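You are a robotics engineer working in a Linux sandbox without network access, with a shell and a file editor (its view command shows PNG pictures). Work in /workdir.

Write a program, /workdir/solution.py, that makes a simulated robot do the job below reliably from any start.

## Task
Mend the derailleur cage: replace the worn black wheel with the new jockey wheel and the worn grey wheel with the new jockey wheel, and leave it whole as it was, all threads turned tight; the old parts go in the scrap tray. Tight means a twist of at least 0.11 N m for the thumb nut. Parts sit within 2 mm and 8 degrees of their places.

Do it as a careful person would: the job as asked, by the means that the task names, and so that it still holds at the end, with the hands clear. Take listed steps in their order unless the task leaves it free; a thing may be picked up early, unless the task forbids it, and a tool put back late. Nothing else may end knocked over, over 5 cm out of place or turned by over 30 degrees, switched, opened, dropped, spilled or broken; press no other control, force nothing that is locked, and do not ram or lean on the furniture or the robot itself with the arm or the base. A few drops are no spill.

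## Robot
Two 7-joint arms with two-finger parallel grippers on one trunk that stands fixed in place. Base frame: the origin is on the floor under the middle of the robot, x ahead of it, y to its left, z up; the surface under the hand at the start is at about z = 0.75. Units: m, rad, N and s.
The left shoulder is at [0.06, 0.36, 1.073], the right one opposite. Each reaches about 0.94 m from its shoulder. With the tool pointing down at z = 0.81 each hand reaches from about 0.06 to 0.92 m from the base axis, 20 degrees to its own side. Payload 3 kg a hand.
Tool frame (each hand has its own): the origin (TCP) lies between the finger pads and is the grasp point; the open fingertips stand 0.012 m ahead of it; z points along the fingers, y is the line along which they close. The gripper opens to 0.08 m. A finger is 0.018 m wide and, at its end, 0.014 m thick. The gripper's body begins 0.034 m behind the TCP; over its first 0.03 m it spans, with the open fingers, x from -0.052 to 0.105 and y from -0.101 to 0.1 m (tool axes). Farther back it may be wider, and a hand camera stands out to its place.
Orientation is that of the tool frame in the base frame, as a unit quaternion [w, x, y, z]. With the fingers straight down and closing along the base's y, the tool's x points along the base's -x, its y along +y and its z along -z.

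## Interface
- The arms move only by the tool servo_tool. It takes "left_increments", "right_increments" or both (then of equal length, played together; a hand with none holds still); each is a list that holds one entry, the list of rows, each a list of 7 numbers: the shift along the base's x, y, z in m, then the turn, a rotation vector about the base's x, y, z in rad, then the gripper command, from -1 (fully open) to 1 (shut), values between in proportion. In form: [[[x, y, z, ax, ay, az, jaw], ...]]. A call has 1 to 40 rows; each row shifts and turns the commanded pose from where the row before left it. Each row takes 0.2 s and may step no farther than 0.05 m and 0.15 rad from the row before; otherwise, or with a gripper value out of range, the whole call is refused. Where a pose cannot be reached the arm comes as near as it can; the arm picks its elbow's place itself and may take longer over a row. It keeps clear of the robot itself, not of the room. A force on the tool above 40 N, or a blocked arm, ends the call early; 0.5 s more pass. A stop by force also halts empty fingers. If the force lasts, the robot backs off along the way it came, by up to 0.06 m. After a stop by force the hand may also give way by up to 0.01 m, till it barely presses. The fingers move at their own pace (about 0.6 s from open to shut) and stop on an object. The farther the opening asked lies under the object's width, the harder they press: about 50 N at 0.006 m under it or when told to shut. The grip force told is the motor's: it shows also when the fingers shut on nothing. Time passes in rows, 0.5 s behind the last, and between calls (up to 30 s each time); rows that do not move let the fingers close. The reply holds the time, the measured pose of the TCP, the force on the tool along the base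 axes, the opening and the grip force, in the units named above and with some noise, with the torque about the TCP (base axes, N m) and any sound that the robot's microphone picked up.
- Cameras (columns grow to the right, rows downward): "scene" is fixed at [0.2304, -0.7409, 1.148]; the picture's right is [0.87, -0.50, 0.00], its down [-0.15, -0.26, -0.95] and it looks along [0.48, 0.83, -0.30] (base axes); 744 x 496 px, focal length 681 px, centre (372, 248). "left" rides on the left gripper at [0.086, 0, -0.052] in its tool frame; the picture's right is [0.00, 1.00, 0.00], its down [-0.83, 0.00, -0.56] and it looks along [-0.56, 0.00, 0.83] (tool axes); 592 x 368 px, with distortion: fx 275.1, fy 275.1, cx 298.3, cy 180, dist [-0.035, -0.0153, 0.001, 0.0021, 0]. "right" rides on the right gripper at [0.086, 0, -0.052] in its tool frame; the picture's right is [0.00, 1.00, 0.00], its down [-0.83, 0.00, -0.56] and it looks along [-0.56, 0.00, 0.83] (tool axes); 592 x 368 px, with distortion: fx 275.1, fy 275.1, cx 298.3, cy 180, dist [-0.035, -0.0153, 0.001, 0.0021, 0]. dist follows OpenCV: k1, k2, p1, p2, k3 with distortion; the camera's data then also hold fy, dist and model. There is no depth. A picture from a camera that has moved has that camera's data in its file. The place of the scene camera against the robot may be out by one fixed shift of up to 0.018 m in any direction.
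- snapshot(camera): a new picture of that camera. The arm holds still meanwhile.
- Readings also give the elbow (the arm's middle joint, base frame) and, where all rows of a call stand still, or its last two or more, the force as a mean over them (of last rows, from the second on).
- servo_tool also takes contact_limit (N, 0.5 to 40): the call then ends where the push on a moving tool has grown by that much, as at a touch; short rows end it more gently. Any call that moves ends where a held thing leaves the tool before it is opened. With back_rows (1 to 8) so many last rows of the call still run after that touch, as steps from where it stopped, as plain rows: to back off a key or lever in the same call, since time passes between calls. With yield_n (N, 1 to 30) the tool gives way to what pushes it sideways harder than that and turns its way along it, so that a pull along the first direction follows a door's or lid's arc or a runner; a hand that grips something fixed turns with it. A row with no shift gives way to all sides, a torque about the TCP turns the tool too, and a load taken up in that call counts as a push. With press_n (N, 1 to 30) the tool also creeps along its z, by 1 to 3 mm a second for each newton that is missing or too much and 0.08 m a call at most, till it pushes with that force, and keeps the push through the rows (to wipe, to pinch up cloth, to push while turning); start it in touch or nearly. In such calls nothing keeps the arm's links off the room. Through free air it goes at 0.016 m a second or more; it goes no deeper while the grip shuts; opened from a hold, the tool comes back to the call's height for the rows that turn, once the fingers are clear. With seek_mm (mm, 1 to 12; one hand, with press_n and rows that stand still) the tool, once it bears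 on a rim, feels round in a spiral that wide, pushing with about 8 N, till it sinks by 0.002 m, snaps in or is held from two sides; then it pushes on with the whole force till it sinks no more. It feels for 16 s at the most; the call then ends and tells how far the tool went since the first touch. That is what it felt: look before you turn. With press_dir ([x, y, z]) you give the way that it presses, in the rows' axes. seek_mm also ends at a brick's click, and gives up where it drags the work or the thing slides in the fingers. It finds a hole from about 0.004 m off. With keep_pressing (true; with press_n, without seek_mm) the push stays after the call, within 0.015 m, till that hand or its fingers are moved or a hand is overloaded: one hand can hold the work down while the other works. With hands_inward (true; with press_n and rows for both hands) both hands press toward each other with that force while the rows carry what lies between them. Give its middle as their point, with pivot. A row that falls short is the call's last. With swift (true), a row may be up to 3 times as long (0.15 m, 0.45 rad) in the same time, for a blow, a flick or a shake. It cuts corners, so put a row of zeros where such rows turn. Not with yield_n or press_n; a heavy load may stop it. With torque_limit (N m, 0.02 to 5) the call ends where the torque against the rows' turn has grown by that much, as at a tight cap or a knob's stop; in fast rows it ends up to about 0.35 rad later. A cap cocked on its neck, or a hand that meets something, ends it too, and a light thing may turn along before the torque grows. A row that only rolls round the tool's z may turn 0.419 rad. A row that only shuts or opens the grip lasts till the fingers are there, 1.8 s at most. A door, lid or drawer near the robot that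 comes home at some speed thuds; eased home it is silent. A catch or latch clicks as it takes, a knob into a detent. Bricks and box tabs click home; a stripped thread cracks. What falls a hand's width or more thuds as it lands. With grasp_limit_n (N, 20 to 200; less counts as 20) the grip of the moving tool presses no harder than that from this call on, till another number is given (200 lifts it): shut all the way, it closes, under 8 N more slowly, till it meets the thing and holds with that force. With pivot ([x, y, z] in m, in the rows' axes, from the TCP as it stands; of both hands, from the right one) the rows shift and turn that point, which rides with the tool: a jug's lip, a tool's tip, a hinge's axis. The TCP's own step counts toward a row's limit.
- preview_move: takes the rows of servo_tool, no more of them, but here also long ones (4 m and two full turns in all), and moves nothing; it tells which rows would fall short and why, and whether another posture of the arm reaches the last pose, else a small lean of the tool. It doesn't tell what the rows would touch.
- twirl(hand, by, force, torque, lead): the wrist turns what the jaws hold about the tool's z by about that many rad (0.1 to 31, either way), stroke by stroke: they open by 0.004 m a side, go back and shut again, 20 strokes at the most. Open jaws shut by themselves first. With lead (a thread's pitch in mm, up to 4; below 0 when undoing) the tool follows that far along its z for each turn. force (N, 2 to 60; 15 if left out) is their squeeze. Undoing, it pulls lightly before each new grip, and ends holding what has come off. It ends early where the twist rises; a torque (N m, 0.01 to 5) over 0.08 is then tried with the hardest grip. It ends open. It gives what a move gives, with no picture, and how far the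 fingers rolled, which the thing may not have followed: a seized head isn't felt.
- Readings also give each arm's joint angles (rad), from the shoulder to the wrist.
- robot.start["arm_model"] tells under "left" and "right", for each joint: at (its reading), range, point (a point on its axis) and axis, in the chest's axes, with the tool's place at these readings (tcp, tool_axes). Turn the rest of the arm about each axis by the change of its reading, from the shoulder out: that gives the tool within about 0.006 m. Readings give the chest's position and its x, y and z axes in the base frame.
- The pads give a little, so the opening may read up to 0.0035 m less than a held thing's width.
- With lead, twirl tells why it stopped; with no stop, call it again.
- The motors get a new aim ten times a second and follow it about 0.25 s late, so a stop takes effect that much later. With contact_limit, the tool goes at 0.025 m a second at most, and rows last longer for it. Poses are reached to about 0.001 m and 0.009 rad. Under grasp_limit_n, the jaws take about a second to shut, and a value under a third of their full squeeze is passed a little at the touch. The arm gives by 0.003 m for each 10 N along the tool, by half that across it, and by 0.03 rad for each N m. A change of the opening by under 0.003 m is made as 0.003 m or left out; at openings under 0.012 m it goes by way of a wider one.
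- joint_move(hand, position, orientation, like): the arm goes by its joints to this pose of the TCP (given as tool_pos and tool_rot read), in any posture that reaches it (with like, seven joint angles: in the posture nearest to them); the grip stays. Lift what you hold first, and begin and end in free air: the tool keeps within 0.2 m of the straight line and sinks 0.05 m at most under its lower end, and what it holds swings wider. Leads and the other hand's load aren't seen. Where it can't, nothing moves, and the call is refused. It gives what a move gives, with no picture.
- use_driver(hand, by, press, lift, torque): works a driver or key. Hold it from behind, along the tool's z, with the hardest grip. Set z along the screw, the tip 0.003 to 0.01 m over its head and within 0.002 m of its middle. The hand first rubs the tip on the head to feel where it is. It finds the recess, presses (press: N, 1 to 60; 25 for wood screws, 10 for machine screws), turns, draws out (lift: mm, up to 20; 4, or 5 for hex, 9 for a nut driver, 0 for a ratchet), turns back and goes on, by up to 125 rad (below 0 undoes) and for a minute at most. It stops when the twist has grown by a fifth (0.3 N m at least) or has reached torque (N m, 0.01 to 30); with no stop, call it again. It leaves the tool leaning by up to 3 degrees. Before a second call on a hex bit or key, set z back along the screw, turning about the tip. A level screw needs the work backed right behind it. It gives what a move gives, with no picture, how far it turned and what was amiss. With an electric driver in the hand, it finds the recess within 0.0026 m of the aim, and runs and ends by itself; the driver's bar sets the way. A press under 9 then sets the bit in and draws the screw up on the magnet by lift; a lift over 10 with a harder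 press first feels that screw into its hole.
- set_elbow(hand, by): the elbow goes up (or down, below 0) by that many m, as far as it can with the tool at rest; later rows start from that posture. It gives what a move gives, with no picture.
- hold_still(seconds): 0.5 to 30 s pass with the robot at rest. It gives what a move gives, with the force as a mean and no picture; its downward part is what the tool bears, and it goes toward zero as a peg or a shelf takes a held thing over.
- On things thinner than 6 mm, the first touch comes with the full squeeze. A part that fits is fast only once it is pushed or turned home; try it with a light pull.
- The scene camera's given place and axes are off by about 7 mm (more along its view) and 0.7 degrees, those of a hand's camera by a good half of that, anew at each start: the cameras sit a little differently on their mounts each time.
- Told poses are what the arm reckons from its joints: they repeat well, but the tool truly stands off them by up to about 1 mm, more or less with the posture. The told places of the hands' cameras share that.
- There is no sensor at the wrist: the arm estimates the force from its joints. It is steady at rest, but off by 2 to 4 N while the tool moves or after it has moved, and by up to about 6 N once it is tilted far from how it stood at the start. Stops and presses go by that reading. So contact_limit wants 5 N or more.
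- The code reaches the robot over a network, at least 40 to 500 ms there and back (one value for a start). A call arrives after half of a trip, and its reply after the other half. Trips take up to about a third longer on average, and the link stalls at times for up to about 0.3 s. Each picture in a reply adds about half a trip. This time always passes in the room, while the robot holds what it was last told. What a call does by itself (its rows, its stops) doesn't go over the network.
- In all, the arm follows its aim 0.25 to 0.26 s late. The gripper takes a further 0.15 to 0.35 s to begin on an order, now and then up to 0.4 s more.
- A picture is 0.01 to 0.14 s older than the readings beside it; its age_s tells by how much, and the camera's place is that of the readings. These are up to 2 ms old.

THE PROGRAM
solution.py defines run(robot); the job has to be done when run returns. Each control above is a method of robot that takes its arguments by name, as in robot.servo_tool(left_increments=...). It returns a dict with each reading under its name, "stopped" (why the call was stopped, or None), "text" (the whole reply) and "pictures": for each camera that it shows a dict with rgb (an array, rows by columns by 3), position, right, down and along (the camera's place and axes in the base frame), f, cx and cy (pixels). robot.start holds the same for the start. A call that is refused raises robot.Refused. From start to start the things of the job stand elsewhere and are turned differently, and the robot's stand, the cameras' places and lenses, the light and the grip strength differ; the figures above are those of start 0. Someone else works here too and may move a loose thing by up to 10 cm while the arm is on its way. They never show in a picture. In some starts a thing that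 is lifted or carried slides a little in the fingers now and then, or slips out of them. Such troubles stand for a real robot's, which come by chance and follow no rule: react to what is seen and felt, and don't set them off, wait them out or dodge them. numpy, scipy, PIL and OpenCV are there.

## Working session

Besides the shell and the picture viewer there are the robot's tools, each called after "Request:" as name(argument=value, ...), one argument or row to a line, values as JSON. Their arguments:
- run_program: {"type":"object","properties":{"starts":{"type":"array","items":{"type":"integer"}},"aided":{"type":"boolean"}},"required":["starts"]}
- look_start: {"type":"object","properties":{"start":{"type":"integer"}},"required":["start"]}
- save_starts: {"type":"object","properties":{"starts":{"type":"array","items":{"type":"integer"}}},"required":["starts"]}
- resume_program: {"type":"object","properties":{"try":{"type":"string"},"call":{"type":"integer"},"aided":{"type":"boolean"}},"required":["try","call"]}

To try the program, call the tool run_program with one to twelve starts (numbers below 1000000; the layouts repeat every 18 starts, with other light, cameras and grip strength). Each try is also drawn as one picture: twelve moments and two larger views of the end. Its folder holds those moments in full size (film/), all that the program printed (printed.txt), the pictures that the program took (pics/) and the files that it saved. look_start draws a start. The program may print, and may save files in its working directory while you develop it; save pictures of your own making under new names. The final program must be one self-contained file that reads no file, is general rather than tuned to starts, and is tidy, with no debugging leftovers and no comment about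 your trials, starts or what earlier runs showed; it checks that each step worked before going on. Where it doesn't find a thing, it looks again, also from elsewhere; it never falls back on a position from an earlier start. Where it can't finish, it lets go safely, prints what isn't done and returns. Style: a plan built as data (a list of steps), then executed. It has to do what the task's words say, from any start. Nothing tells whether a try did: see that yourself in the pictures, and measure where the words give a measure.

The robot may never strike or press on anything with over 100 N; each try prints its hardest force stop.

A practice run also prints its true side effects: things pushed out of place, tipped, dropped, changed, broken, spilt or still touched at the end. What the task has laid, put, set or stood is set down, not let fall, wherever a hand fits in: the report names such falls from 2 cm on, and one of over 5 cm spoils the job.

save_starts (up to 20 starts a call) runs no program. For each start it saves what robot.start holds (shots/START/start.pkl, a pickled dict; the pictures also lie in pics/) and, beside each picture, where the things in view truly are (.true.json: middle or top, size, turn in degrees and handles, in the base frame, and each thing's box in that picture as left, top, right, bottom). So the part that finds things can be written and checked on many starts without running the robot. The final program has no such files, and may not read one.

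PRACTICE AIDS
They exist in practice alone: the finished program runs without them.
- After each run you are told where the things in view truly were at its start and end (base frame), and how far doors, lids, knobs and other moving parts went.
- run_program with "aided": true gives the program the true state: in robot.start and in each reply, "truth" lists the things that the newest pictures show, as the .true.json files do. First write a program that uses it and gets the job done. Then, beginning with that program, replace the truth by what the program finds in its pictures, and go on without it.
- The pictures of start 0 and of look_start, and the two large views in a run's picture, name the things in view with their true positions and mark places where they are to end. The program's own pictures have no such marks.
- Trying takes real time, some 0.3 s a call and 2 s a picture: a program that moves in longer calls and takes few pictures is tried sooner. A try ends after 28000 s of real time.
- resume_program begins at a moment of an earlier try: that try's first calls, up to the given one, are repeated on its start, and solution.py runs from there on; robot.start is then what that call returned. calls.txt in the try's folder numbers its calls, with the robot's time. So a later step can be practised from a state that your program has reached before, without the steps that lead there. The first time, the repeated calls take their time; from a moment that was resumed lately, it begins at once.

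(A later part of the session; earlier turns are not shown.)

```bash
cd /workdir && cat src/20_see.py src/25_scene.py
```

```text
# ---------------------------------------------------------------- seeing

class Camera:
    """A hand camera's colour cast and the error of its told place (shift and turn, in its own axes)."""

    def __init__(self, picture):
        logs = np.log(picture["rgb"].reshape(-1, 3) + 4.0)
        self.white = np.exp(np.median(logs - logs[:, 1:2], axis=0))
        self.error = np.zeros(6)
        self.calibrated = False


class View:
    """A picture of a hand camera, with what the fingers and their load hide in it."""

    def __init__(self, picture, camera, tool, opening, load=None):
        self.picture, self.camera, self.tool = picture, camera, tool
        self.told = pose(picture["position"])
        self.told[:3, :3] = Rotation.from_matrix(
            np.array([picture["right"], picture["down"], picture["along"]]).T).as_matrix()
        self.rgb = cv2.GaussianBlur((picture["rgb"] / camera.white).astype(np.float32), (0, 0), 0.7)
        logs = np.log(cv2.GaussianBlur(self.rgb, (0, 0), 0.7) + 3)
        self.chroma = logs[..., :2] - logs[..., 1:]
        self.past_fingers = np.ones(self.rgb.shape[:2], np.float32)
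        for side in (-1, 1):
            for corners in (grid((-0.011, 0.011), (-0.001, 0.016), (-0.012, 0.014)),
                            np.vstack([grid((-0.012, 0.012), (0.002, 0.018), (-0.005,)),
                                       grid((-0.014, 0.014), (0.012, 0.04), (-0.04,))])):
                self.cover(self.past_fingers, carry(tool, (corners + (0, opening / 2, 0)) * (1, side, 1)))
        self.clear = self.past_fingers.copy()
        if load is not None:
            grown = load.kind.edges[:, :3] + 0.003 * load.kind.edges[:, 3:6]
            self.cover(self.clear, carry(load.pose, grown))

    def cover(self, mask, points):
        cv2.fillConvexPoly(mask, cv2.convexHull(self.project(points).astype(np.int32)), 0)

    def eye(self, change=0.0):
        error = self.camera.error + change
        return self.told @ pose(error[:3], error[3:])

    def project(self, points, change=0.0):
        eye, picture = self.eye(change), self.picture
        local = (points - eye[:3, 3]) @ eye[:3, :3]
        depth = np.maximum(local[..., 2], 1e-3)
        x, y = local[..., 0] / depth, local[..., 1] / depth
        k1, k2, p1, p2, k3 = picture.get("dist", (0, 0, 0, 0, 0))
        r2 = np.minimum(x * x + y * y, 2.0)
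        radial = 1 + r2 * (k1 + r2 * (k2 + r2 * k3))
        u = x * radial + 2 * p1 * x * y + p2 * (r2 + 2 * x * x)
        v = y * radial + p1 * (r2 + 2 * y * y) + 2 * p2 * x * y
        pixels = np.stack([picture["cx"] + picture["f"] * u, picture["cy"] + picture.get("fy", picture["f"]) * v], -1)
        return np.clip(pixels, -2e3, 2e3)

    @staticmethod
    def sample(image, pixels):
        table = pixels.reshape(len(pixels), -1, 2).astype(np.float32)
        values = cv2.remap(image, table[..., 0], table[..., 1], cv2.INTER_LINEAR)
        return values.reshape(pixels.shape[:-1] + image.shape[2:])

    def painted(self, colour):
        low, high = np.array(COLOURS[colour]).T
        return ((self.chroma > low) & (self.chroma < high)).all(axis=2).astype(np.float32)

    def share(self, colour, points, mask):
        """The share of the points in sight that show the colour."""
        pixels = self.project(points)
        seen = self.sample(mask, pixels)
        return float(self.sample(self.painted(colour), pixels) @ seen / max(seen.sum(), 0.2 * len(points)))

    def sweep(self, kind, around, reach, mask, count):
        """The likeliest poses in the plane of a pose, by the match of colour and outline seen from above."""
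        cell = max(0.0006, kind.radius / 36)
        size, span = int(1.25 * kind.radius / cell) + 4, int(reach / cell) + 1
        axis = np.arange(-size - span, size + span + 1) * cell
        u, v = np.meshgrid(axis, axis)
        pixels = self.project(carry(around, np.stack([u, v, np.full_like(u, kind.face)], -1)))
        seen = cv2.erode(self.sample(mask, pixels), np.ones((5, 5), np.uint8))
        logs = cv2.GaussianBlur(np.log(self.sample(self.rgb, pixels) + 20), (0, 0), 1.0)
        slope = cv2.Sobel(logs, -1, 1, 0) + 1j * cv2.Sobel(logs, -1, 0, 1)
        ridge = (slope ** 2).sum(axis=2)
        ridge /= np.abs(ridge) + 0.15
        features = np.dstack([self.sample(self.painted(kind.colour), pixels), ridge.real, ridge.imag])
        features = (features * seen[..., None]).astype(np.float32)
        yaws = np.linspace(-0.5, 0.5, 1 + int(kind.period * 12), endpoint=False) * kind.period
        scores = np.array([cv2.matchTemplate(features, stencil(kind, yaw, cell, size), cv2.TM_CCORR) for yaw in yaws])
        best, found = scores.max(axis=0), []
        for _ in range(count):
            row, column = np.unravel_index(best.argmax(), best.shape)
            if best[row, column] < 0.2:
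                break
            yaw = yaws[scores[:, row, column].argmax()]
            found.append(around @ level((column - span) * cell, (row - span) * cell, 0, yaw))
            cv2.circle(best, (int(column), int(row)), size // 2, 0, -1)
        return found

    def in_sight(self, edges, where, mask, solids):
        points, eye = carry(where, edges[:, :3]), self.eye()[:3, 3]
        rays = eye - points
        facing = np.sign((rays * (edges[:, 3:6] @ where[:3, :3].T)).sum(axis=1))
        free = self.sample(cv2.erode(mask, np.ones((5, 5), np.uint8), borderValue=0), self.project(points)) > 0.9
        climb = solids[:, 6] - points[:, 2:]
        crossings = points[:, None] + (climb / rays[:, 2:])[..., None] * rays[:, None]
        hidden = ((climb > 0.0015) & (outside(solids, crossings) < 0)).any(axis=1)
        return edges[(edges[:, 6] * facing >= 0) & free & ~hidden]

    def match(self, edges, where, reach):
        """For each edge point: the picture's edge within reach pixels of it, its normal, and the trust in it."""
        points, normals = carry(where, edges[:, :3]), edges[:, 3:6] @ where[:3, :3].T
        pixels = self.project(points)
        along = self.project(points + 1e-4 * np.cross(where[:3, 2], normals)) - pixels
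        along /= norm(along, axis=1, keepdims=True) + 1e-12
        across = along[:, ::-1] * (1, -1)
        across *= np.sign(((self.project(points + 1e-4 * normals) - pixels) * across).sum(axis=1))[:, None]
        steps = np.arange(-reach - 1.5, reach + 1.51, 0.5)
        comb = (pixels[:, None, None] + steps[:, None, None] * across[:, None, None]
                + np.array([[-1.2], [0], [1.2]]) * along[:, None, None])
        profile = self.sample(self.rgb, comb).mean(axis=2)
        rough, tint = reach > 4, edges[:, 7:]
        shades = np.log(profile + 6) if rough else profile
        jump = shades[:, :-2] - shades[:, 2:]
        jump = np.where(tint.any(axis=1)[:, None] | rough, 3 * np.einsum("nsc,nc->ns", jump, tint), norm(jump, axis=2) / 1.7)
        before, peak, after, steps = jump[:, :-2], jump[:, 1:-1], jump[:, 2:], steps[2:-2]
        light = 3.0 if rough else profile.mean(axis=2)[:, 2:-2] + 20
        strength = np.maximum(peak, 0) / light * ((peak >= before) & (peak > after))
        score = strength / (strength + 0.15) * np.exp(-0.5 * (steps / reach) ** 2)
        best = np.arange(len(edges)), score.argmax(axis=1)
        bend = np.minimum(before[best] - 2 * peak[best] + after[best], -1e-6)
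        shift = steps[best[1]] + np.clip(0.25 * (before[best] - after[best]) / bend, -0.25, 0.25)
        trust = np.clip((strength[best] - 0.02) / 0.06, 0, 1)
        return pixels + shift[:, None] * across, across, trust


def stencil(kind, yaw, cell, size):
    """What the sweep's features look like round a thing: its colour inside only, ridges along its edges."""
    turned = level(0, 0, 0, yaw)
    inside = np.zeros((2 * size + 1, 2 * size + 1), np.float32)
    corners = carry(turned, rim(kind.outline, 0)[:, :3])[:, :2] / cell + size
    cv2.fillPoly(inside, [np.round(corners).astype(np.int32)], 1)
    around = cv2.dilate(inside, cv2.getStructuringElement(cv2.MORPH_ELLIPSE, (11, 11))) - inside
    edges = kind.edges[np.abs(kind.edges[:, 2] - kind.face) < 0.001]
    columns, rows = np.round(carry(turned, edges[:, :3])[:, :2] / cell + size).astype(int).T
    ridge = np.zeros(inside.shape, complex)
    np.add.at(ridge, (rows, columns), np.exp(2j * (yaw + np.arctan2(edges[:, 4], edges[:, 3]))) / max(len(edges), 1))
    return np.dstack([inside / inside.sum() - around / around.sum(), ridge.real, ridge.imag]).astype(np.float32)


class Fit(NamedTuple):
    pose: np.ndarray
    camera: np.ndarray      # the change of the camera's error
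    agreement: float        # the share of the edge points in sight that lie on an edge of the picture
    firmness: float         # how many of those pin it down in its weakest direction


def fit(sights, start, spread, reaches):
    """Fits a pose to (view, edges in sight) pairs.

    The spread tells how far it may be off: shift and turn in level axes that follow the tool's heading,
    then the same for the camera.
    """
    frame = level(*start[:3, 3], yaw_of(sights[0][0].tool))
    local, spread = inv(frame) @ start, np.r_[spread, np.zeros(12 - len(spread))]
    basis = np.diag(spread)[spread > 0]
    x = np.zeros(len(basis))

    def placed(x):
        change = x @ basis
        return frame @ pose(change[:3], change[3:6]) @ local, change[6:]

    def misses(x):
        where, change = placed(x)
        return np.concatenate([((view.project(carry(where, edges[:, :3]), change) - found) * across).sum(axis=1)
                               for (view, edges), (found, across, _) in zip(sights, matches)])

    for reach in reaches:
        matches = [view.match(edges, placed(x)[0], reach) for view, edges in sights]
        trust = np.concatenate([match[2] for match in matches])
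        for _ in range(3):
            miss = misses(x)
            slopes = np.array([misses(x + step) - miss for step in 1e-3 * np.eye(len(x))]) / 1e-3
            weight = 150 * len(sights) / len(miss) * trust / (1 + (4 * miss / reach) ** 2)
            x = x - np.linalg.solve(slopes * weight @ slopes.T + np.eye(len(x)), slopes @ (weight * miss) + x)
    agree = (np.abs(misses(x)) < 1.0) & (trust > 0.3)
    normals = np.vstack([edges[:, 3:5] for _, edges in sights])[agree]
    return Fit(*placed(x), float(agree.mean()), float(np.linalg.eigvalsh(normals.T @ normals)[0]))


# ---------------------------------------------------------------- keeping track of the things

FLAT = (0.005, 0.005, 0, 0, 0, 0.1)         # spreads for a fit
FREE = (0.005, 0.005, 0.004, 0.05, 0.05, 0.1)
ROUGH = (0.02, 0.02, 0.004, 0.01, 0.01, 0.2)
HELD = (0.003, 0.0005, 0.002, 0.03, 0.15, 0.05)
LENS = (0.004, 0.004, 0.004, 0.007, 0.007, 0.007)


class Scene:
    """The things of the job and where they are believed to lie."""

    def __init__(self, things):
        self.things = {thing.name: thing for thing in things}

    def __getitem__(self, name):
        return self.things[name]

    def resting(self):
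        return [thing for thing in self.things.values() if thing.known and not thing.held]

    def solids(self, but):
        return np.array([TOP] + [solid for thing in self.resting() if thing is not but
                                 for solid in thing.kind.solids_at(thing.pose)])

    def ground(self, thing, where):
        """The height of the highest top under a part at a pose."""
        solids = self.solids(but=thing)
        return solids[(outside(solids, carry(where, thing.kind.sole)[:, None]) < 0).any(axis=0), 6].max()

    def sight(self, view, thing, where):
        """The edges that a view would show of a thing at a pose. The cage counts as one with its parts."""
        if thing.held:
            return view.in_sight(thing.kind.edges, where, view.past_fingers, np.array([TOP]))
        riders = {thing: np.eye(4)} | {part: part.offset for part in self.things.values() if part.host is thing}
        poses = {other: other.pose for other in self.resting()} | {part: where @ m for part, m in riders.items()}
        seen = []
        for part in riders if thing.kind is CAGE else [thing]:
            solids = [TOP] + [solid for other, m in poses.items() if other is not part or part.kind is CAGE
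                              for solid in other.kind.solids_at(m)]
            edges, m = view.in_sight(part.kind.edges, poses[part], view.clear, np.array(solids)), riders[part]
            seen.append(np.c_[carry(m, edges[:, :3]), edges[:, 3:6] @ m[:3, :3].T, edges[:, 6:]])
        return np.vstack(seen)

    def measure(self, thing, views, guess, spread):
        """Fits a thing from a guess, first roughly and then closely; with a spread for it, the camera too."""
        for reaches in ((12, 6), (4, 3, 2, 2)):
            sights = [(view, edges) for view in views if len(edges := self.sight(view, thing, guess)) >= 12]
            if not sights:
                return Fit(guess, np.zeros(6), 0.0, 0.0)
            found = fit(sights, guess, spread, reaches)
            guess = found.pose
            views[0].camera.error += found.camera
        return found

    def credit(self, thing, views, found):
        """How well a fit is borne out; 0 if it is too weak, or the colour is wrong."""
        kind = thing.kind
        tinted = max(view.share(kind.colour, carry(found.pose, kind.skin), view.clear) for view in views)
        return found.agreement * (found.agreement >= kind.sure and found.firmness >= 8 and tinted >= 0.3)

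    def likeliest(self, thing, views, guesses):
        fits = [self.measure(thing, views, guess, FREE if thing.kind.width else FLAT) for guess in guesses]
        credits = [self.credit(thing, views, found) for found in fits]
        return fits[np.argmax(credits)].pose if any(credits) else None

    def strays(self, thing, views, reach):
        """Guesses at a thing that has left its place: a part may lie on anything that is flat enough."""
        kind, believed = thing.kind, thing.pose
        middle, heights = level(*believed[:2, 3], 0, yaw_of(believed)), {believed[2, 3]}
        if kind.width:
            heights |= {round(top, 3) for *_, half_v, _, top in self.solids(but=thing) if half_v > 0.01}
        return [guess for view in views for z in heights
                for guess in view.sweep(kind, at_height(middle, z), reach, view.clear, 3)
                if z == believed[2, 3] or abs(self.ground(thing, guess) - z) < 0.002]

    def find(self, thing, views, reach=0.0):
        """Brings a thing's pose up to date, if the views show it at its place or within reach of it."""
        believed, last = thing.pose, views[-1]
        found = self.likeliest(thing, views, [believed] + last.sweep(thing.kind, believed, 0.008, last.clear, 2))
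        if found is None and reach:
            found = self.likeliest(thing, views, self.strays(thing, views, reach))
        if found is None:
            return False
        if thing.kind.width and tilt_of(found) < 0.12:
            found = level(*found[:3, 3], yaw_of(found))
            for z in (believed[2, 3], self.ground(thing, found)):
                if abs(found[2, 3] - z) < 0.002:
                    found = self.measure(thing, views, at_height(found, z), FLAT).pose
                    break
        thing.place(found, thing.host)
        return True

    def discover(self, thing, views):
        """Seeks a thing all over the table, view by view; tells whether it was found."""
        best, shown = 0.0, None
        for view in views:
            for guess in view.sweep(thing.kind, level(0.62, 0.1, TABLE), 0.55, view.clear, 3):
                found = self.measure(thing, [view], guess, ROUGH)
                credit = self.credit(thing, [view], found)
                if credit > best:
                    best, shown = credit, found.pose
        if best:
            thing.place(level(*shown[:2, 3], TABLE, yaw_of(shown)), None)
            if thing.kind.mark:
                self.orient(thing, views)
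        return best > 0

    def orient(self, thing, views):
        """Tells one end of a thing from the other."""
        colour, points = thing.kind.mark
        ends = [thing.pose, thing.pose @ level(0, 0, 0, np.pi)]
        thing.place(max(ends, key=lambda m: sum(view.share(colour, carry(m, points), view.clear) for view in views)), None)

    def check_hold(self, hand, view):
        """Notes how the load lies in the fingers, if the view shows that it has slid."""
        thing, believed = hand.load, hand.load.pose
        pivot = level(*believed[:3, 3], yaw_of(view.tool))
        tipped = [pivot @ pose(turn=(0, angle, 0)) @ inv(pivot) @ believed for angle in np.linspace(-0.3, 0.3, 7)]
        guesses = [guess for m in tipped for guess in view.sweep(thing.kind, m, 0.008, view.past_fingers, 1)]
        best = self.measure(thing, [view], believed, HELD)
        other = max([best] + [self.measure(thing, [view], guess, HELD) for guess in guesses], key=lambda f: f.agreement)
        if other.agreement > best.agreement + 0.15:
            best = other
        moved = inv(believed) @ best.pose
        if best.agreement >= thing.kind.sure and (norm(moved[:3, 3]) > 0.002 or tilt_of(moved) > 0.05):
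            thing.place(best.pose, hand)
```

```bash
cd /workdir && cat src/30_hand.py
```

```text
# ---------------------------------------------------------------- moving a hand

DOWN = np.diag([-1.0, 1.0, -1.0, 1.0])      # the tool pointing down, closing along y
TIP = 0.012                                 # the fingertips ahead of the TCP
TWIST = (-3.1, 1.7)                         # how far the wrist rolls, from the camera on the shoulder's side
STRETCH = 0.70                              # the wrist's reach from the shoulder
TRAVEL, HIGH = TABLE + 0.12, TABLE + 0.35   # TCP heights that clear the work, and all else on the table
BODY = grid(np.linspace(-0.052, 0.105, 9), np.linspace(-0.1, 0.1, 11), (-0.034,))


class Link:
    """The robot with its newest readings."""

    def __init__(self, robot):
        self.robot, self.reading = robot, robot.start

    def call(self, control, **arguments):
        """Runs a control and tells why it stopped early, if it did."""
        try:
            self.reading = getattr(self.robot, control)(**arguments)
        except self.robot.Refused as refusal:
            raise Hitch(f"the robot refused a move: {refusal}")
        return self.reading["stopped"]


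class Hand:
    def __init__(self, link, side):
        start = link.reading
        self.link, self.side, self.sign = link, side, 1 if side == "left" else -1
        self.shoulder = start["chest position"] + np.dot(start["arm_model"][side]["point"][0], start["chest axes"])
        self.camera = Camera(start["pictures"][side])
        self.opening, self.load = 0.08, None

    def read(self, what):
        return self.link.reading[f"{self.side}_{what}"]

    @property
    def pose(self):
        return pose(self.read("tool_pos"), Rotation.from_quat(np.roll(self.read("tool_rot"), -1)).as_rotvec())

    def view(self, picture=None):
        picture = picture or self.link.robot.snapshot(camera=self.side)["pictures"][self.side]
        return View(picture, self.camera, self.pose, self.read("gripper_width"), self.load)

    # what the arm can reach

    def bearing(self, tool):
        return float(np.arctan2(*(tool[:3, 3] - self.shoulder)[1::-1]))

    def twist(self, tool):
        middle = np.mean(TWIST)
        return wrap(self.sign * (yaw_of(tool) - self.bearing(tool)) - middle) + middle

    def heading(self, tool):
        return self.bearing(tool) + self.sign * self.twist(tool)

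    def stretch(self, tool):
        flange, along = tool[:3, 3] - 0.207 * tool[:3, 2] - self.shoulder, tool[:3, 2]
        outward = flange - along * (flange @ along)
        return float(norm(flange - 0.088 * outward / norm(outward)))

    def upright(self, x, y, z, twist=0.0):
        """The pose with the fingers down at a point, or as near to it as the arm reaches with ease."""
        way = np.array([x, y]) - self.shoulder[:2]
        tool = level(*(self.shoulder[:2] + way * min(1.0, (STRETCH + 0.05) / norm(way))), z)
        return tool @ level(0, 0, 0, self.bearing(tool) + self.sign * twist) @ DOWN

    def home(self):
        return self.upright(0.35, self.sign * 0.45, HIGH)

    # moves

    def play(self, rows, **options):
        """Plays rows of a shift, a turn and an opening; tells why they stopped early, if they did."""
        rows = [[float(value) for value in (*row[:6], 1 - row[6] / 0.04)] for row in rows]
        for first in range(0, len(rows), 40):
            stopped = self.link.call("servo_tool", **{f"{self.side}_increments": [rows[first:first + 40]]}, **options)
            if self.load and self.read("gripper_width") < 0.004:
                lost, self.load = self.load, None
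                lost.place(level(*lost.pose[:2, 3], TABLE, yaw_of(lost.pose)), None)
                raise Hitch(f"the {lost.name} has left the fingers")
            if stopped:
                return stopped

    def path(self, poses, step=0.035):
        """Rows from where the tool stands through these poses, with the wrist inside its range."""
        rows, start = [], self.pose
        for end in poses:
            shift, spin = end[:3, 3] - start[:3, 3], self.heading(end) - self.heading(start)
            tip = turn_of(inv(level(0, 0, 0, spin) @ start) @ end)
            count = int(max(norm(shift) / step, (abs(spin) + norm(tip)) / 0.135)) + 1
            turned = [level(0, 0, 0, spin * t) @ start @ pose(turn=tip * t) for t in np.linspace(0, 1, count + 1)]
            rows += [(*shift / count, *turn_of(b @ inv(a)), self.opening) for a, b in zip(turned, turned[1:])]
            start = end
        return rows

    def glide(self, *poses):
        stopped = self.play(self.path(poses) + [self.rest()])
        if stopped or norm((self.pose - poses[-1])[:3, 3]) > 0.015:
            raise Hitch(f"the {self.side} hand did not arrive: {stopped or 'it fell short'}")

    def settle(self, target, within=0.0004):
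        """Takes out what the last move left over."""
        for _ in range(3):
            if apart(self.pose, target) < within and abs((self.pose - target)[2, 3]) < 2 * within:
                break
            self.glide(target)

    def feel(self, height, step=0.002):
        """Goes straight up or down to a height, but stops at a touch; tells whether it got there."""
        while True:
            way = height - self.pose[2, 3]
            count = int(abs(way) / step) + 1
            stopped = self.play([self.rest(way / count)] * count, contact_limit=7)
            left = abs(height - self.pose[2, 3])
            if not stopped or left < 0.002:
                return True
            if abs(way) - left < 0.002:
                return False

    def seek(self):
        """Feels round for a hole or stud under the load; tells whether it sank."""
        return bool(self.play([self.rest()] * 3, press_n=6, seek_mm=4, press_dir=[0, 0, -1]))

    def rest(self, rise=0.0):
        return 0, 0, rise, 0, 0, 0, self.opening

    def roll(self, angle):
        """Rows that roll the upright tool anticlockwise, as seen from above."""
        count = int(abs(angle) / 0.4) + 1
        return [(*np.zeros(3), *-self.pose[:3, 2] * angle / count, self.opening)] * count

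    def open(self, opening):
        self.opening = opening
        self.play([self.rest()])

    def shut(self, thing, force=200):
        self.opening = 0.0
        self.play([self.rest()], grasp_limit_n=force)
        if abs(self.read("gripper_width") - thing.kind.width + 0.0005) > 0.003:
            raise Hitch(f"the fingers did not close on the {thing.name}")

    def take_up(self, thing):
        """Notes a thing as held: the fingers centre it between them."""
        thing.place(thing.pose, self)
        across = carry(thing.offset, rim(thing.kind.outline, thing.kind.face)[:, :3])[:, 1]
        thing.offset[1, 3] -= (across.max() + across.min()) / 2
        self.load = thing

    def hull(self, tool, opening):
        """Points on the fingers and on the gripper's body."""
        sides = opening / 2 + np.array([0, 0.007, 0.014])
        return carry(tool, np.vstack([grid((-0.009, 0, 0.009), np.r_[sides, -sides], (TIP,)), BODY]))
```

```bash
cd /workdir && cat src/40_job.py
```

```text
# ---------------------------------------------------------------- the job

ALL_ROUND = np.pi / 2 + np.arange(2 * TEETH) * np.pi / TEETH    # tool yaws that pinch a wheel at a tooth's tip
ENDWAYS = (0.0, np.pi)
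LEANS = (0.0, 0.15, -0.15, 0.3, -0.3, 0.45, -0.45, 0.6, -0.6)
HOVER = 0.058               # from this far over a thing the camera sees it past the fingers
GAP = 0.012                 # the open fingers stand this much wider than a part
STROKE = TWIST[1] - TWIST[0]
LEAD = PITCH * STROKE / (2 * np.pi)
LOOKOUTS = [[(0.42, 0.35), (0.42, 0.1), (0.42, -0.15)], [(0.58, 0.0), (0.6, 0.25), (0.55, 0.55), (0.3, 0.55)]]


class Place(NamedTuple):
    host: str
    spots: list             # (u, v) on the host
    height: float
    turns: tuple = ALL_ROUND    # the tool's yaws against the host
    slack: float = 0.002    # how far from a spot a part may sit


SHELF = Place("board", [(-0.06, -0.095), (0.06, -0.095), (0, -0.097), (0, 0.02)], 0.009, slack=0.03)
BARS = Place("board", [(0, -0.052)], 0.021, ENDWAYS, 0.03)
SCRAP = Place("tray", grid((-0.017, 0.017), (-0.02, 0.02), (0,))[:, :2], 0.004, (-np.pi / 2, np.pi / 2), 0.035)


def on_stud(u, height, turns=ALL_ROUND):
    return Place("cage", [(u, 0)], height, turns)


def things_at_the_start():
    cage, board = Thing("cage", CAGE), Thing("board", BOARD)
    return [cage, board, Thing("tray", TRAY),
            Thing("worn black wheel", WORN_WHEEL, cage, level(-STUD, 0, WHEEL_SEAT)),
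            Thing("worn grey wheel", WORN_WHEEL, cage, level(STUD, 0, WHEEL_SEAT)),
            Thing("plate", PLATE, cage, level(0, 0, PLATE_SEAT)),
            Thing("first nut", NUT, cage, level(-STUD, 0, NUT_SEAT)),
            Thing("second nut", NUT, cage, level(STUD, 0, NUT_SEAT)),
            Thing("first new wheel", NEW_WHEEL, board, level(0.046, 0.084, 0.0165)),
            Thing("second new wheel", NEW_WHEEL, board, level(-0.046, 0.084, 0.0165))]


def cheapest(options):
    return min(options, key=lambda option: option[0])


class Job:
    def __init__(self, robot):
        self.link = Link(robot)
        self.hands = [Hand(self.link, side) for side in ("left", "right")]
        self.scene = Scene(things_at_the_start())
        self.first_views = [hand.view(robot.start["pictures"][hand.side]) for hand in self.hands]
        self.hand = None

    # choosing a hand and a grip

    def cost(self, hand, tool, thing, where):
        """How awkward a tool pose is with a part at a pose: far, twisted, or near to other things."""
        twist, stretch = hand.twist(tool), hand.stretch(tool)
        if not TWIST[0] <= twist <= TWIST[1] or stretch > STRETCH:
            return np.inf
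        points = np.vstack([hand.hull(tool, thing.kind.width + GAP), carry(raised(where, 0.004), thing.kind.sole)])
        solids = self.scene.solids(but=thing)
        gaps = np.maximum(outside(solids, points[:, None]), points[:, 2:] - solids[:, 6]).min(axis=0)
        crowding = (np.clip(2 - gaps / 0.002, 0, None) ** 2).sum()
        return crowding + max(0, (stretch - 0.66) / 0.03) ** 2 + 0.1 * twist ** 2 + 0.2 * abs(twist - hand.twist(hand.pose))

    def best_put(self, hand, tool, thing, place):
        """The cost and the tool pose of the best way to set down a part as that tool pose holds it."""
        host, grip, options = self.scene[place.host].pose, inv(thing.pose) @ tool, []
        for spot in place.spots:
            for turn in place.turns:
                yaw = turn + yaw_of(thing.pose) - yaw_of(tool)
                where = host @ level(*spot, place.height, yaw)
                swapped = thing.kind is PLATE and place.host == "cage" and np.cos(yaw) < 0
                options.append((self.cost(hand, where @ grip, thing, where) + 3 * swapped, where @ grip))
        return cheapest(options)

    def best_grip(self, thing, place, leans):
        """The hand and the tool pose that suit a part best, both where it lies and where it is to go."""
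        kind, where, options = thing.kind, thing.pose, []
        middle = carry(where, (0, 0, kind.face))
        for lean in leans:
            back = pose(turn=(0, lean, 0)) @ pose((0, 0, TIP + kind.tips - kind.face - 0.005 * abs(lean))) @ DOWN
            tools = [level(*middle, yaw_of(where) + turn) @ back for turn in (ENDWAYS if kind is PLATE else ALL_ROUND)]
            for hand in self.hands:
                costs = [self.cost(hand, tool, thing, where) for tool in tools]
                extra = 6 * abs(lean) + 2 * (hand is not self.hand)
                options += [(costs[i] + self.best_put(hand, tools[i], thing, place)[0] + extra, hand, tools[i])
                            for i in np.argsort(costs)[:2] if costs[i] < np.inf]
        return cheapest(options + [(np.inf, None, None)])

    # getting there

    def travel(self, target):
        """Goes over the top to a pose. Round the tray, where tall things stand close, the hand does not turn."""
        here, tray = self.hand.pose, self.scene["tray"]
        if apart(here, target) < 0.008 and norm(turn_of(inv(here) @ target)) < 0.35:
            return self.hand.glide(target)
        way = [at_height(m, max(TRAVEL, here[2, 3], target[2, 3])) for m in (here, target)]
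        near = [m for m in way if tray.known and apart(m, tray.pose) < 0.1]
        if len(near) == 1:
            shift = (way[0] + way[1] - 2 * near[0])[:3, 3]
            way.insert(1, pose(shift * 0.15 / max(0.15, norm(shift))) @ near[0])
        self.hand.glide(*way, target)

    def view_from(self, tool):
        self.travel(tool)
        return self.hand.view()

    def use(self, hand):
        """Makes a hand the one that works; the other goes out of its way."""
        if self.hand not in (None, hand):
            self.travel(self.hand.home())
        self.hand = hand

    def calibrate(self):
        """Learns how the camera sits on the hand, from views of the cage all round."""
        hand, cage = self.hand, self.scene["cage"]
        hand.opening, hand.camera.error = 0.08, np.zeros(6)
        if not self.scene.find(cage, [self.view_from(hand.upright(*cage.pose[:2, 3], TRAVEL + 0.08))], 0.15):
            self.search(cage)
        views = [self.view_from(hand.upright(*cage.pose[:2, 3], TRAVEL + 0.02 + 0.04 * (i % 2), twist))
                 for i, twist in enumerate(np.linspace(TWIST[1], TWIST[0], 6))]
        for _ in range(3):
            found = self.scene.measure(cage, views, cage.pose, FLAT + LENS)
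            cage.place(found.pose, None)
            self.scene.orient(cage, views)
        if found.agreement < CAGE.sure:
            raise Hitch(f"the views of the {hand.side} camera do not agree")
        hand.camera.calibrated = True

    def search(self, thing):
        """Looks for a thing from higher up and from several sides."""
        hand = self.hand
        for reach, twists in ((0.18, (-0.4, 0.4)), (0.18, (-2.6, -1.8)), (0.3, (0.8, 1.5)), (0.4, (-1.0, -0.3))):
            above = [hand.upright(*thing.pose[:2, 3], TABLE + 0.26, twist) for twist in twists]
            views = [self.view_from(hand.upright(*carry(m, (0.3 * reach, 0, 0)), twist)) for m, twist in zip(above, twists)]
            if self.scene.find(thing, views, reach):
                return
        raise Hitch(f"the {thing.name} is not to be seen")

    def look(self, tool, thing):
        """Finds a thing and what it lies on in two views from over a tool pose, or else searches for it."""
        hand, hover = self.hand, raised(tool, HOVER)
        higher = at_height(hover, max(TRAVEL, hover[2, 3] + 0.03))
        aside = min((higher @ pose((0, y, 0)) for y in (-0.045, 0.045)), key=hand.stretch)
        views = [self.view_from(m) for m in sorted((aside, hover), key=lambda m: m is hover and apart(m, hand.pose) > 0.01)]
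        views.sort(key=lambda view: apart(view.tool, aside))
        if hand.load:
            self.scene.check_hold(hand, views[-1])
        if thing.host:
            self.scene.find(thing.host, views, 0.15)
        if not self.scene.find(thing, views, 0.15):
            self.search(thing)

    def approach(self, thing, choose):
        """Takes a hand over the tool pose that choose() gives, and looks until the thing is where it was expected."""
        if thing.kind.width and thing.host is None:
            self.search(thing)
        seen = False
        for _ in range(6):
            cost, hand, tool = choose()
            if cost == np.inf:
                raise Hitch(f"the {thing.name} is out of reach")
            if seen and hand is self.hand:
                self.travel(raised(tool, HOVER))
                hand.settle(raised(tool, HOVER), 0.001)
                return tool
            self.use(hand)
            if not hand.camera.calibrated:
                self.calibrate()
                continue
            if not hand.load:
                hand.opening = thing.kind.width + GAP
            expected = thing.pose
            self.look(tool, thing)
            seen = norm((thing.pose - expected)[:3, 3]) < 0.015
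        raise Hitch(f"the {thing.name} does not keep still")

    # handling a part

    def pick(self, thing, place):
        tool = self.approach(thing, lambda: self.best_grip(thing, place, LEANS))
        self.hand.feel(tool[2, 3], 0.005)
        if self.hand.pose[2, 3] - tool[2, 3] > thing.kind.face - thing.kind.tips - 0.0015:
            raise Hitch(f"the fingers do not get down to the {thing.name}")
        self.hand.shut(thing)
        self.lift(thing)

    def lift(self, thing):
        hand, host, offset = self.hand, thing.host, thing.offset
        hand.take_up(thing)
        if not hand.feel(hand.pose[2, 3] + 0.025, 0.004):
            hand.load, thing.host, thing.offset = None, host, offset
            raise Hitch(f"the {thing.name} does not come off")

    def put(self, thing, place):
        hand, host = self.hand, self.scene[place.host]

        def choose():
            cost, best = self.best_put(hand, hand.pose, thing, place)
            return cost, hand, best

        tool = self.approach(host, choose)
        threaded = host.kind is CAGE
        ready = raised(tool, STUD_TOP + 0.003 - place.height if threaded else 0.008)
        if hand.feel(ready[2, 3], 0.005) and threaded:
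            hand.settle(ready)
        for _ in range(4):
            hand.feel(tool[2, 3] - 0.0015)
            if hand.pose[2, 3] - tool[2, 3] < min(place.slack, 0.012):
                thing.place(tool @ thing.offset, host)
                return self.release()
            if not (threaded and hand.seek()):
                break
        raise Hitch(f"the {thing.name} does not go down to its place")

    def release(self):
        """Opens the fingers and draws them off upward."""
        hand = self.hand
        hand.load = None
        hand.open(min(0.08, max(hand.opening, hand.read("gripper_width") + GAP)))
        hand.play([hand.rest(0.015)] * 2)

    def lies_at(self, thing, place):
        """The spot of a place where a part is believed to lie, as a pose against its host; or None."""
        offset = inv(self.scene[place.host].pose) @ thing.pose
        for spot in place.spots:
            if norm(offset[:3, 3] - (*spot, place.height)) < place.slack and tilt_of(offset) < 50 * place.slack:
                return level(*spot, place.height, yaw_of(offset))

    def confirm(self, thing, place, tool):
        """Looks whether a part lies at a place."""
        self.look(tool, thing)
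        seat = self.lies_at(thing, place)
        if seat is None:
            raise Hitch(f"the {thing.name} is not at its place")
        host = self.scene[place.host]
        thing.place(host.pose @ seat if host.kind is CAGE else thing.pose, host)

    def straddle(self, nut, place, sense):
        """Sets the open fingers round a nut, wound up for a stroke: anticlockwise 1, clockwise -1."""
        def choose():
            cost, hand, tool = self.best_grip(nut, place, (0.0,))
            if hand:
                wound = TWIST[0] if sense * hand.sign > 0 else TWIST[1]
                tool = tool @ level(0, 0, 0, hand.sign * (hand.twist(tool) - wound))
            return cost, hand, tool

        tool = self.approach(nut, choose)
        if not self.hand.feel(tool[2, 3], 0.005):
            raise Hitch(f"the fingers do not get down to the {nut.name}")
        self.hand.settle(tool)

    def stroke(self, nut, sense, force, last=False):
        """Turns a nut as far as the wrist goes; unless it is the last stroke, the fingers open and go back."""
        hand = self.hand
        hand.shut(nut, force)
        rows = [hand.rest(min(0, sense * LEAD))] + hand.roll(sense * STROKE) + [hand.rest()]
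        if not last:
            hand.opening = NUT.width + GAP
            rows += [hand.rest()] + hand.roll(-sense * STROKE) + [hand.rest(max(0, sense * LEAD))]
        stopped = hand.play(rows)
        if stopped:
            raise Hitch(f"turning the {nut.name} was stopped: {stopped}")
        nut.offset = raised(nut.offset, sense * LEAD)

    # the steps

    def survey(self):
        """Finds the cage, the board and the tray from above."""
        for hand in reversed(self.hands):
            self.use(hand)
        wanted = [self.scene[name] for name in ("cage", "board", "tray")]
        views, self.first_views = self.first_views, []
        for lookouts in LOOKOUTS:
            views += [self.view_from(level(x, y, HIGH) @ DOWN) for x, y in lookouts]
            wanted = [thing for thing in wanted if not self.scene.discover(thing, views)]
            if not wanted:
                return
        raise Hitch(f"the {wanted[0].name} is not to be seen")

    def undo(self, name):
        """Screws a nut off its stud, and keeps it in the fingers."""
        nut = self.scene[name]
        if nut.host is not self.scene["cage"]:
            return
        self.straddle(nut, SHELF, 1)
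        for left in reversed(range(max(2, int((NUT_FREE - nut.offset[2, 3]) / LEAD) + 1))):
            self.stroke(nut, 1, 200, last=not left)
            nut.offset[2, 3] = min(nut.offset[2, 3], NUT_FREE)
        self.lift(nut)

    def bring(self, name, place):
        """Takes a part from wherever it is to a place."""
        thing = self.scene[name]
        if not thing.held:
            self.pick(thing, place)
        self.put(thing, place)
        self.confirm(thing, place, raised(self.hand.pose, -0.03))

    def tighten(self, name, place):
        """Runs a nut down its stud with a light grip, turns it till the twist rises, and nips it up."""
        nut = self.scene[name]
        self.straddle(nut, place, -1)
        hand = self.hand
        for _ in range(int((nut.offset[2, 3] - NUT_SEAT) / LEAD)):
            self.stroke(nut, -1, 20)
        nut.offset[2, 3] = NUT_SEAT
        seated = hand.upright(*hand.pose[:2, 3], nut.pose[2, 3] + NUT.tips + TIP)
        for torque in (0.16, 0.16, 0.14, 0.12):
            stopped = self.link.call("twirl", hand=hand.side, by=6, lead=PITCH * 1000, torque=torque, force=20)
            hand.glide(seated)
            if "torque asked for" in (stopped or ""):
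                break
        else:
            raise Hitch(f"the {nut.name} does not come tight")
        hand.shut(nut)
        hand.play(hand.roll(-0.05) * 6 + [hand.rest()])
        self.release()
        self.confirm(nut, place, seated)

    def withdraw(self):
        """Takes the hand well clear of the work."""
        self.travel(self.hand.home())

    # when a step has gone wrong

    def recover(self, regrip):
        """Frees the hand. With regrip, its load is set down, to be taken up afresh."""
        hand = self.hand
        if not hand.load:
            return self.release()
        hand.play([hand.rest(0.015)] * 2)
        if regrip:
            self.put(hand.load, BARS if hand.load.kind is PLATE else SHELF)

    def give_up(self):
        hand = self.hand
        for resort in (lambda: self.recover(True), lambda: hand.load and hand.feel(TABLE, 0.004), self.release, self.withdraw):
            try:
                resort()
            except Hitch as hitch:
                print(hitch)


class Step(NamedTuple):
    words: str
    action: object
    arguments: tuple = ()


PLAN = [
    Step("find the cage, the board and the tray", Job.survey),
    Step("undo the first nut", Job.undo, ("first nut",)),
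    Step("lay the first nut aside", Job.bring, ("first nut", SHELF)),
    Step("undo the second nut", Job.undo, ("second nut",)),
    Step("lay the second nut aside", Job.bring, ("second nut", SHELF)),
    Step("lay the plate aside", Job.bring, ("plate", BARS)),
    Step("scrap the worn black wheel", Job.bring, ("worn black wheel", SCRAP)),
    Step("fit a new wheel in its place", Job.bring, ("first new wheel", on_stud(-STUD, WHEEL_SEAT))),
    Step("scrap the worn grey wheel", Job.bring, ("worn grey wheel", SCRAP)),
    Step("fit a new wheel in its place", Job.bring, ("second new wheel", on_stud(STUD, WHEEL_SEAT))),
    Step("put the plate back", Job.bring, ("plate", on_stud(0, PLATE_SEAT, ENDWAYS))),
    Step("set the first nut on its stud", Job.bring, ("first nut", on_stud(-STUD, NUT_FREE))),
    Step("tighten the first nut", Job.tighten, ("first nut", on_stud(-STUD, NUT_SEAT))),
    Step("set the second nut on its stud", Job.bring, ("second nut", on_stud(STUD, NUT_FREE))),
    Step("tighten the second nut", Job.tighten, ("second nut", on_stud(STUD, NUT_SEAT))),
    Step("take the hands clear", Job.withdraw),
]
TRIES = 6


def execute(job, step):
    """Carries out a step, with fresh tries after a hitch; tells whether it was done."""
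    for tried in range(TRIES):
        try:
            if tried:
                job.recover(regrip=tried % 2 == 0)
            step.action(job, *step.arguments)
            return True
        except Hitch as hitch:
            print(f"Trying to {step.words}: {hitch}.")
    return False


def run(robot):
    job = Job(robot)
    for number, step in enumerate(PLAN):
        if not execute(job, step):
            job.give_up()
            print("Not done: " + "; ".join(step.words for step in PLAN[number:]) + ".")
            return
    print("The cage is mended and the worn wheels are in the scrap tray.")
```

```bash
cd /workdir && cat t1.py t2.py t5.py t10.py mont.py lay.py; cat solution.py; ls shots/0 runs/007_start0 runs/007_start0/pics | head -60
```

```text
import pickle,glob,json,sys,time
for f in sorted(glob.glob('/workdir/src/[12]*.py')): exec(open(f).read())
from mont import mont
from lay import truth
np.set_printoptions(precision=4,suppress=True,linewidth=200)
def tool_of(r,h):
    q=r[h+'_tool_rot']; return pose(r[h+'_tool_pos'],Rotation.from_quat([*q[1:],q[0]]).as_rotvec())
def draw(v,items,scale=1.5):
    im=cv2.resize((255*(v.picture['rgb'][...,::-1]/255.)**.7).astype(np.uint8),None,fx=scale,fy=scale,interpolation=cv2.INTER_CUBIC)
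    k=cv2.resize(v.clear,im.shape[1::-1],interpolation=0)==0; im[k,0]=np.minimum(im[k,0].astype(int)+50,255)
    for e,m in items:
        if not len(e): continue
        q,n,c=v.match(e,m,2); uv=v.project(carry(m,e[:,:3])); r=np.abs(((uv-q)*n).sum(1))
        for p,rr,cc in zip(uv,r,c): cv2.circle(im,tuple(np.round((p+.5)*scale-.5).astype(int)),1,(255,0,0) if cc<.3 else (0,255,0) if rr<1 else (0,0,255),-1)
    return im
if __name__=='__main__':
  for s in range(18):
    st=pickle.load(open(f'shots/{s}/start.pkl','rb')); T=truth(s); out=f'{s:2d}'
    for name,K in(('rear derailleur',CAGE),('jockey wheel board',BOARD),('scrap tray',TRAY)):
      out+=' |'
      for h in('left','right'):
        v=View(st['pictures'][h],Camera(st['pictures'][h]),tool_of(st,h),0.08)
        res=[]
        for c in v.sweep(K,level(0.62,0.1,TABLE),0.55,v.clear,3):
            sol=np.array(Thing('',K,None,c).solids()); e=v.in_sight(K.edges,c,v.clear,sol[:2] if K is CAGE else sol[:0])
            if len(e)<10: continue
            F=fit([(v,e)],c,np.eye(4),(.02,.02,.01,0,0,.2),(8,5,3,2,2))
            d=norm(F.pose[:2,3]-T[name][0]['centre'][:2]) if name in T else -1
            res.append(f"{'' if d<.03 else 'X'}{F.agreement:.2f}/{F.firmness:.0f}/{len(e)*2/len(K.edges):.1f}"+(f"({d*1e3:.0f})" if d<.03 else ''))
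        out+=f' {h[0]}:'+','.join(res)
    print(out)
from t1 import *
cal=pickle.load(open('tmp/cal.pkl','rb'))
KIND={'rear derailleur':CAGE,'jockey wheel board':BOARD,'scrap tray':TRAY,'thumb nut':NUT,'cage plate':PLATE,'new jockey wheel':NEW_WHEEL,'worn black wheel':WORN_WHEEL,'worn grey wheel':WORN_WHEEL}
def things_of(tr):
    out=[]
    for t in tr:
        if t['name'] in KIND and 'centre' in t:
            K=KIND[t['name']]; hh={NUT:.005,PLATE:.00125,NEW_WHEEL:.0047,WORN_WHEEL:.0047}.get(K)
            z=TABLE if hh is None else t['centre'][2]-hh
            th=Thing(t['name'],K,None,level(*t['centre'][:2],z,np.radians(t['yaw']))); th.tilt=t['tilt']; out.append(th)
    return out
def views(run):
    L=pickle.load(open(f'runs/{run}/log.pkl','rb')); S=run.split('start')[1]
    st=pickle.load(open(f'shots/{S}/start.pkl','rb'))
    cam=Camera(st['pictures']['left']); cam.error=cal['005_start'+S][0]
    for i,l in enumerate(L):
        r=l['reading']
        if 'dist' not in l['pic']: continue
        th=things_of(l['truth']); tool=tool_of(r,'left'); load=None
        if r['left_finger_force']>3:
            c=[t for t in th if t.kind.width and norm(t.pose[:3,3]-tool[:3,3])<.03]
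            load=min(c,key=lambda t:norm(t.pose[:3,3]-tool[:3,3])) if c else None
        yield i,View(l['pic'],cam,tool,r['left_gripper_width'],load),th,load
if __name__=='__main__':
  rng=np.random.default_rng(0); ims=[]
  for run in sys.argv[1:]:
    for i,v,th,load in views(run):
        out=f'{run} {i:2d} z{v.tool[2,3]:.3f} load {load and load.name[:9]}'; items=[]
        for t in th:
            if not t.kind.width or t is load or apart(t.pose,v.tool)>.06 or t.tilt>5: continue
            sol=np.array([s for o in th if o is not t and o is not load for s in o.kind.solids_at(o.pose)])
            g=level(*rng.normal(0,.003,2),0)@t.pose
            res=[]
            for c in v.sweep(t.kind,g,0.008,v.clear,2):
                e=v.in_sight(t.kind.edges,c,v.clear,sol)
                if len(e)<10: continue
                F=fit([(v,e)],c,np.eye(4),(.003,.003,.0005,0,0,.1 if t.kind.period else 0),(4,3,2,2)); res.append((F,e))
            if not res: out+=f' | {t.name[:10]} none'; continue
            F,e=max(res,key=lambda r:r[0].agreement); items.append((e,F.pose))
            out+=f" | {t.name[:10]} {F.agreement:.2f}/{F.firmness:.0f}/{len(e)/len(t.kind.edges):.1f} d{np.round((F.pose[:3,3]-t.pose[:3,3])*1e3,1)}"
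        print(out)
        cv2.imwrite(f'tmp/v_{run}_{i:02d}.png',draw(v,items))
from t2 import *
rng=np.random.default_rng(0)
class H: pass
def scene_of(th,load,C,tool):
    cage=Thing('cage',CAGE,None,C); out=[cage]
    for k,t in enumerate(th):
        if t.kind is CAGE: continue
        t.name+=str(k)
        if t is load:
            h=H(); h.pose=tool; t.place(t.pose,h)
        elif t.kind.width and apart(t.pose,C)<.05 and t.pose[2,3]>.8:
            o=inv(C)@t.pose; u=0 if t.kind is PLATE else np.sign(o[0,3])*STUD
            z={PLATE:PLATE_SEAT,NUT:NUT_SEAT if o[2,3]<.069 else o[2,3]}.get(t.kind,WHEEL_SEAT)
            t.host=cage; t.offset=level(u,0,z,0 if abs(wrap(yaw_of(o)))<.03 or t.kind is PLATE else yaw_of(o))
        out.append(t)
    return Scene(out)
if __name__=='__main__':
 for run in sys.argv[1:]:
    C=cal['005_start'+run.split('start')[1]][1]
    for i,v,th,load in views(run):
        if apart(v.tool,C)>.1 or v.tool[2,3]<.843: continue
        sc=scene_of(th,load,C,v.tool); cage=sc['cage']
        g=C@level(*rng.normal(0,.002,2),0,rng.normal(0,.02))
        F=sc.measure(cage,[v],g,FLAT); e=sc.sight(v,cage,F.pose)
        u=min((-STUD,STUD),key=lambda u:norm(carry(C,(u,0,0))[:2]-v.tool[:2,3])); P=F.pose
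        print(f'{run} {i:2d} z{v.tool[2,3]:.3f} relyaw {wrap(yaw_of(v.tool)-yaw_of(C)):+.1f} u{u:+.3f} {F.agreement:.2f}/{F.firmness:.0f}/{len(e)}',np.round((carry(P,(u,0,0))-carry(C,(u,0,0)))[:2]*1e3,1),round(wrap(yaw_of(P)-yaw_of(C)),4))
        cv2.imwrite(f'tmp/v_{run}_{i:02d}.png',draw(v,[(e,F.pose)]))
import pickle,glob,sys,time
for f in sorted(glob.glob('/workdir/src/[1-4]*.py')): exec(open(f).read())
from lay import truth
class R: pass
for s in map(int,sys.argv[1:]):
    r=R(); r.start=pickle.load(open(f'shots/{s}/start.pkl','rb')); T=truth(s); job=Job(r); sc=job.scene; out=f'{s:2d}'
    for name,n in(('rear derailleur','cage'),('jockey wheel board','board'),('scrap tray','tray')):
      out+=' |'; th=sc[n]
      for v in job.first_views:
        res=[]
        for c in v.sweep(th.kind,level(0.62,0.1,TABLE),0.55,v.clear,3):
            F=sc.measure(th,[v],c,ROUGH); cr=sc.credit(th,[v],F)
            d=norm(F.pose[:2,3]-T[name][0]['centre'][:2]) if name in T else -1
            sh=v.share(th.kind.colour,carry(F.pose,th.kind.skin),v.clear)
            if F.agreement>.4: res.append(f"{'' if d<.03 else 'X'}{'*' if cr else ''}{F.agreement:.2f}/{F.firmness:.0f}/{sh:.1f}"+(f"({d*1e3:.0f})" if d<.06 else ''))
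        out+=f' :'+','.join(res)
    print(out,flush=True)
import sys,cv2,numpy as np,glob
def mont(files,out,cols=3,scale=1.0,crop=None,label=True):
    ims=[]
    for f in files:
        im=cv2.imread(f) if isinstance(f,str) else f
        if crop: im=im[crop[1]:crop[3],crop[0]:crop[2]]
        im=cv2.resize(im,None,fx=scale,fy=scale,interpolation=cv2.INTER_CUBIC)
        if label and isinstance(f,str): cv2.putText(im,'/'.join(f.split('/')[-3::2])[:-4],(4,14),0,0.45,(255,255,0),1)
        ims.append(im)
    h=max(i.shape[0] for i in ims); w=max(i.shape[1] for i in ims)
    ims=[cv2.copyMakeBorder(i,0,h-i.shape[0],0,w-i.shape[1],0) for i in ims]
    while len(ims)%cols: ims.append(np.zeros_like(ims[0]))
    cv2.imwrite(out,np.vstack([np.hstack(ims[i:i+cols]) for i in range(0,len(ims),cols)]))
if __name__=='__main__':
    mont(sys.argv[4:],sys.argv[1],int(sys.argv[2]),float(sys.argv[3]))
import json,glob,numpy as np
def truth(s):
    T={}
    for c in('scene','left','right'):
        for t in json.load(open(f'/workdir/shots/{s}/pics/000_{c}.true.json'))['things']:
            if 'centre' in t and not any(np.allclose(t['centre'],o['centre']) for o in T.get(t['name'],[])): T.setdefault(t['name'],[]).append(t)
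    return T
if __name__=='__main__':
    import pickle
    for s in range(18):
        T=truth(s); st=pickle.load(open(f'shots/{s}/start.pkl','rb'))
        def f(n,i=0):
            if n not in T or len(T[n])<=i: return '   -   '
            t=T[n][i]; c=np.array(t['centre'][:2]); return f"({c[0]:.2f},{c[1]:+.2f},{t['yaw']:4.0f}) L{np.linalg.norm(c-(.06,.36)):.2f} R{np.linalg.norm(c-(.06,-.36)):.2f}"
        print(s,'cage',f('rear derailleur'),'| board',f('jockey wheel board'),'| tray',f('scrap tray'),'| leaf',f('derailleur leaflet')[:18],'| L',np.round(st['left_tool_pos'],2),'R',np.round(st['right_tool_pos'],2))
    print(st['arm_model']['left']); print(st.keys())
import sys; sys.path.insert(0,'/workdir')
from xlib import *
def run(robot):
    out=sys.stdout; sys.stdout=open('log.txt','w')
    try: exp(robot)
    finally: sys.stdout.flush(); sys.stdout=out
def exp(robot):
    x=X(robot)
    which={0.4233:0,0.4744:4,0.516:10,0.4988:14,0.5564:3,0.5143:15}
    S=which[min(which,key=lambda k:abs(k-x.p[0]))]
    def j7(): return x.r['left_joint angles'][6]
    def roll(a): x.rows(roll_rows(a,x.jaw),tag='roll')
    nuts=[np.array(t['centre']) for t in x.T('thumb nut')]
    rp=np.array(robot.start['right_tool_pos']); d=np.array([0.35,-0.45,1.1])-rp
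    robot.servo_tool(right_increments=[[[*map(float,d/12),0,0,0,-1]]*12])
    op=jaw_of(0.027); n=min(nuts,key=lambda n:n[0])
    x.move([n[0],n[1],0.87],DOWN,w=0.03)
    roll(-2.6-j7())
    def yaw():
        x.snap(); t=min(x.T('thumb nut'),key=lambda t:np.linalg.norm(np.array(t['centre'])-n)); b=x.T('rear derailleur')[0]
        return t['yaw'],t['centre'],b['yaw'],b['centre']
    def centre():
        x.sync(); c=yaw()[1]; x.move([c[0],c[1],0.8315],still=1)
    x.move([n[0],n[1],0.8315],step=0.01,still=2)
    def Tz(): return x.r['left_wrist_torque'][2]
    def M(a,limit=200,step=0.01):
        x.rows([[0]*6+[1]]*3,grasp_limit_n=limit); t0=Tz(); j0=j7()
        k=min(36,max(1,int(round(abs(a)/step))))
        x.rows([[0,0,0,0,0,a/k,1]]*k+[[0]*6+[1]]*3); t1=Tz(); j1=j7(); g=x.r['left_finger_force']; w=x.r['left_gripper_width']
        x.rows([[0]*6+[op]]*3); t2=Tz()
        print('M',a,limit,'T',t0,t1,t2,'diff',round(t1-t2,2),'dj',round(j1-j0,3),round(j7()-j1,3),g,w,yaw(),flush=True)
    def tw(t,by=8):
        x.call('twirl',hand='left',by=by,lead=0.8,torque=t,force=20); x.sync(); x.jaw=op; print('M twirl',t,yaw(),x.r['stopped'],[l for l in x.r['text'].split('\n') if not l.startswith(('time_s','left_','right_','chest '))])
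        if j7()<-2: roll(1.5)
        centre()
    print('M start',yaw())
    if S in(15,3):
        for a in(0.02,0.04,0.06,0.1,0.1,0.1): M(a)
    x.rows([[0]*6+[1]]+roll_rows(3.0,1)+[[0]*6+[1]],tag='turn',grasp_limit_n=200); x.rows([[0]*6+[op]]*2); print('M undone',yaw())
    if S in(0,10):
        tw(0.15 if S==0 else 0.2)
        for a in(0.02,0.04,0.06,0.08,0.1,0.15,0.2,0.3,0.5): M(-a)
    elif S in(4,14):
        M(-2.0,20,0.3)
        for a in(0.3,0.3,0.3,0.3,0.3): M(-a,20,0.03)
        for a in(0.02,0.04,0.06,0.08,0.1,0.15,0.2,0.3,0.5): M(-a)
    else:
        tw(0.13)
        for t in(0.16,0.2,0.25,0.3,0.4,0.6): tw(t,2)
        for a in(0.02,0.04,0.06,0.1,0.1,0.1): M(a)
    x.move(x.p+[0,0,0.05])
runs/007_start0:
calls.txt
film
film.png
log.txt
pics
printed.txt
solution.py

runs/007_start0/pics:
000_left.json
000_left.png
000_right.json
000_right.png
000_scene.json
000_scene.png
006_left.json
006_left.png
010_left.json
010_left.png
013_left.json
013_left.png
014_left.json
014_left.png
020_left.json
020_left.png
025_left.json
025_left.png
030_left.json
030_left.png
035_left.json
035_left.png
040_left.json
040_left.png
045_left.json
045_left.png
050_left.json
050_left.png
055_left.json
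055_left.png
060_left.json
060_left.png

shots/0:
pics
start.pkl
```

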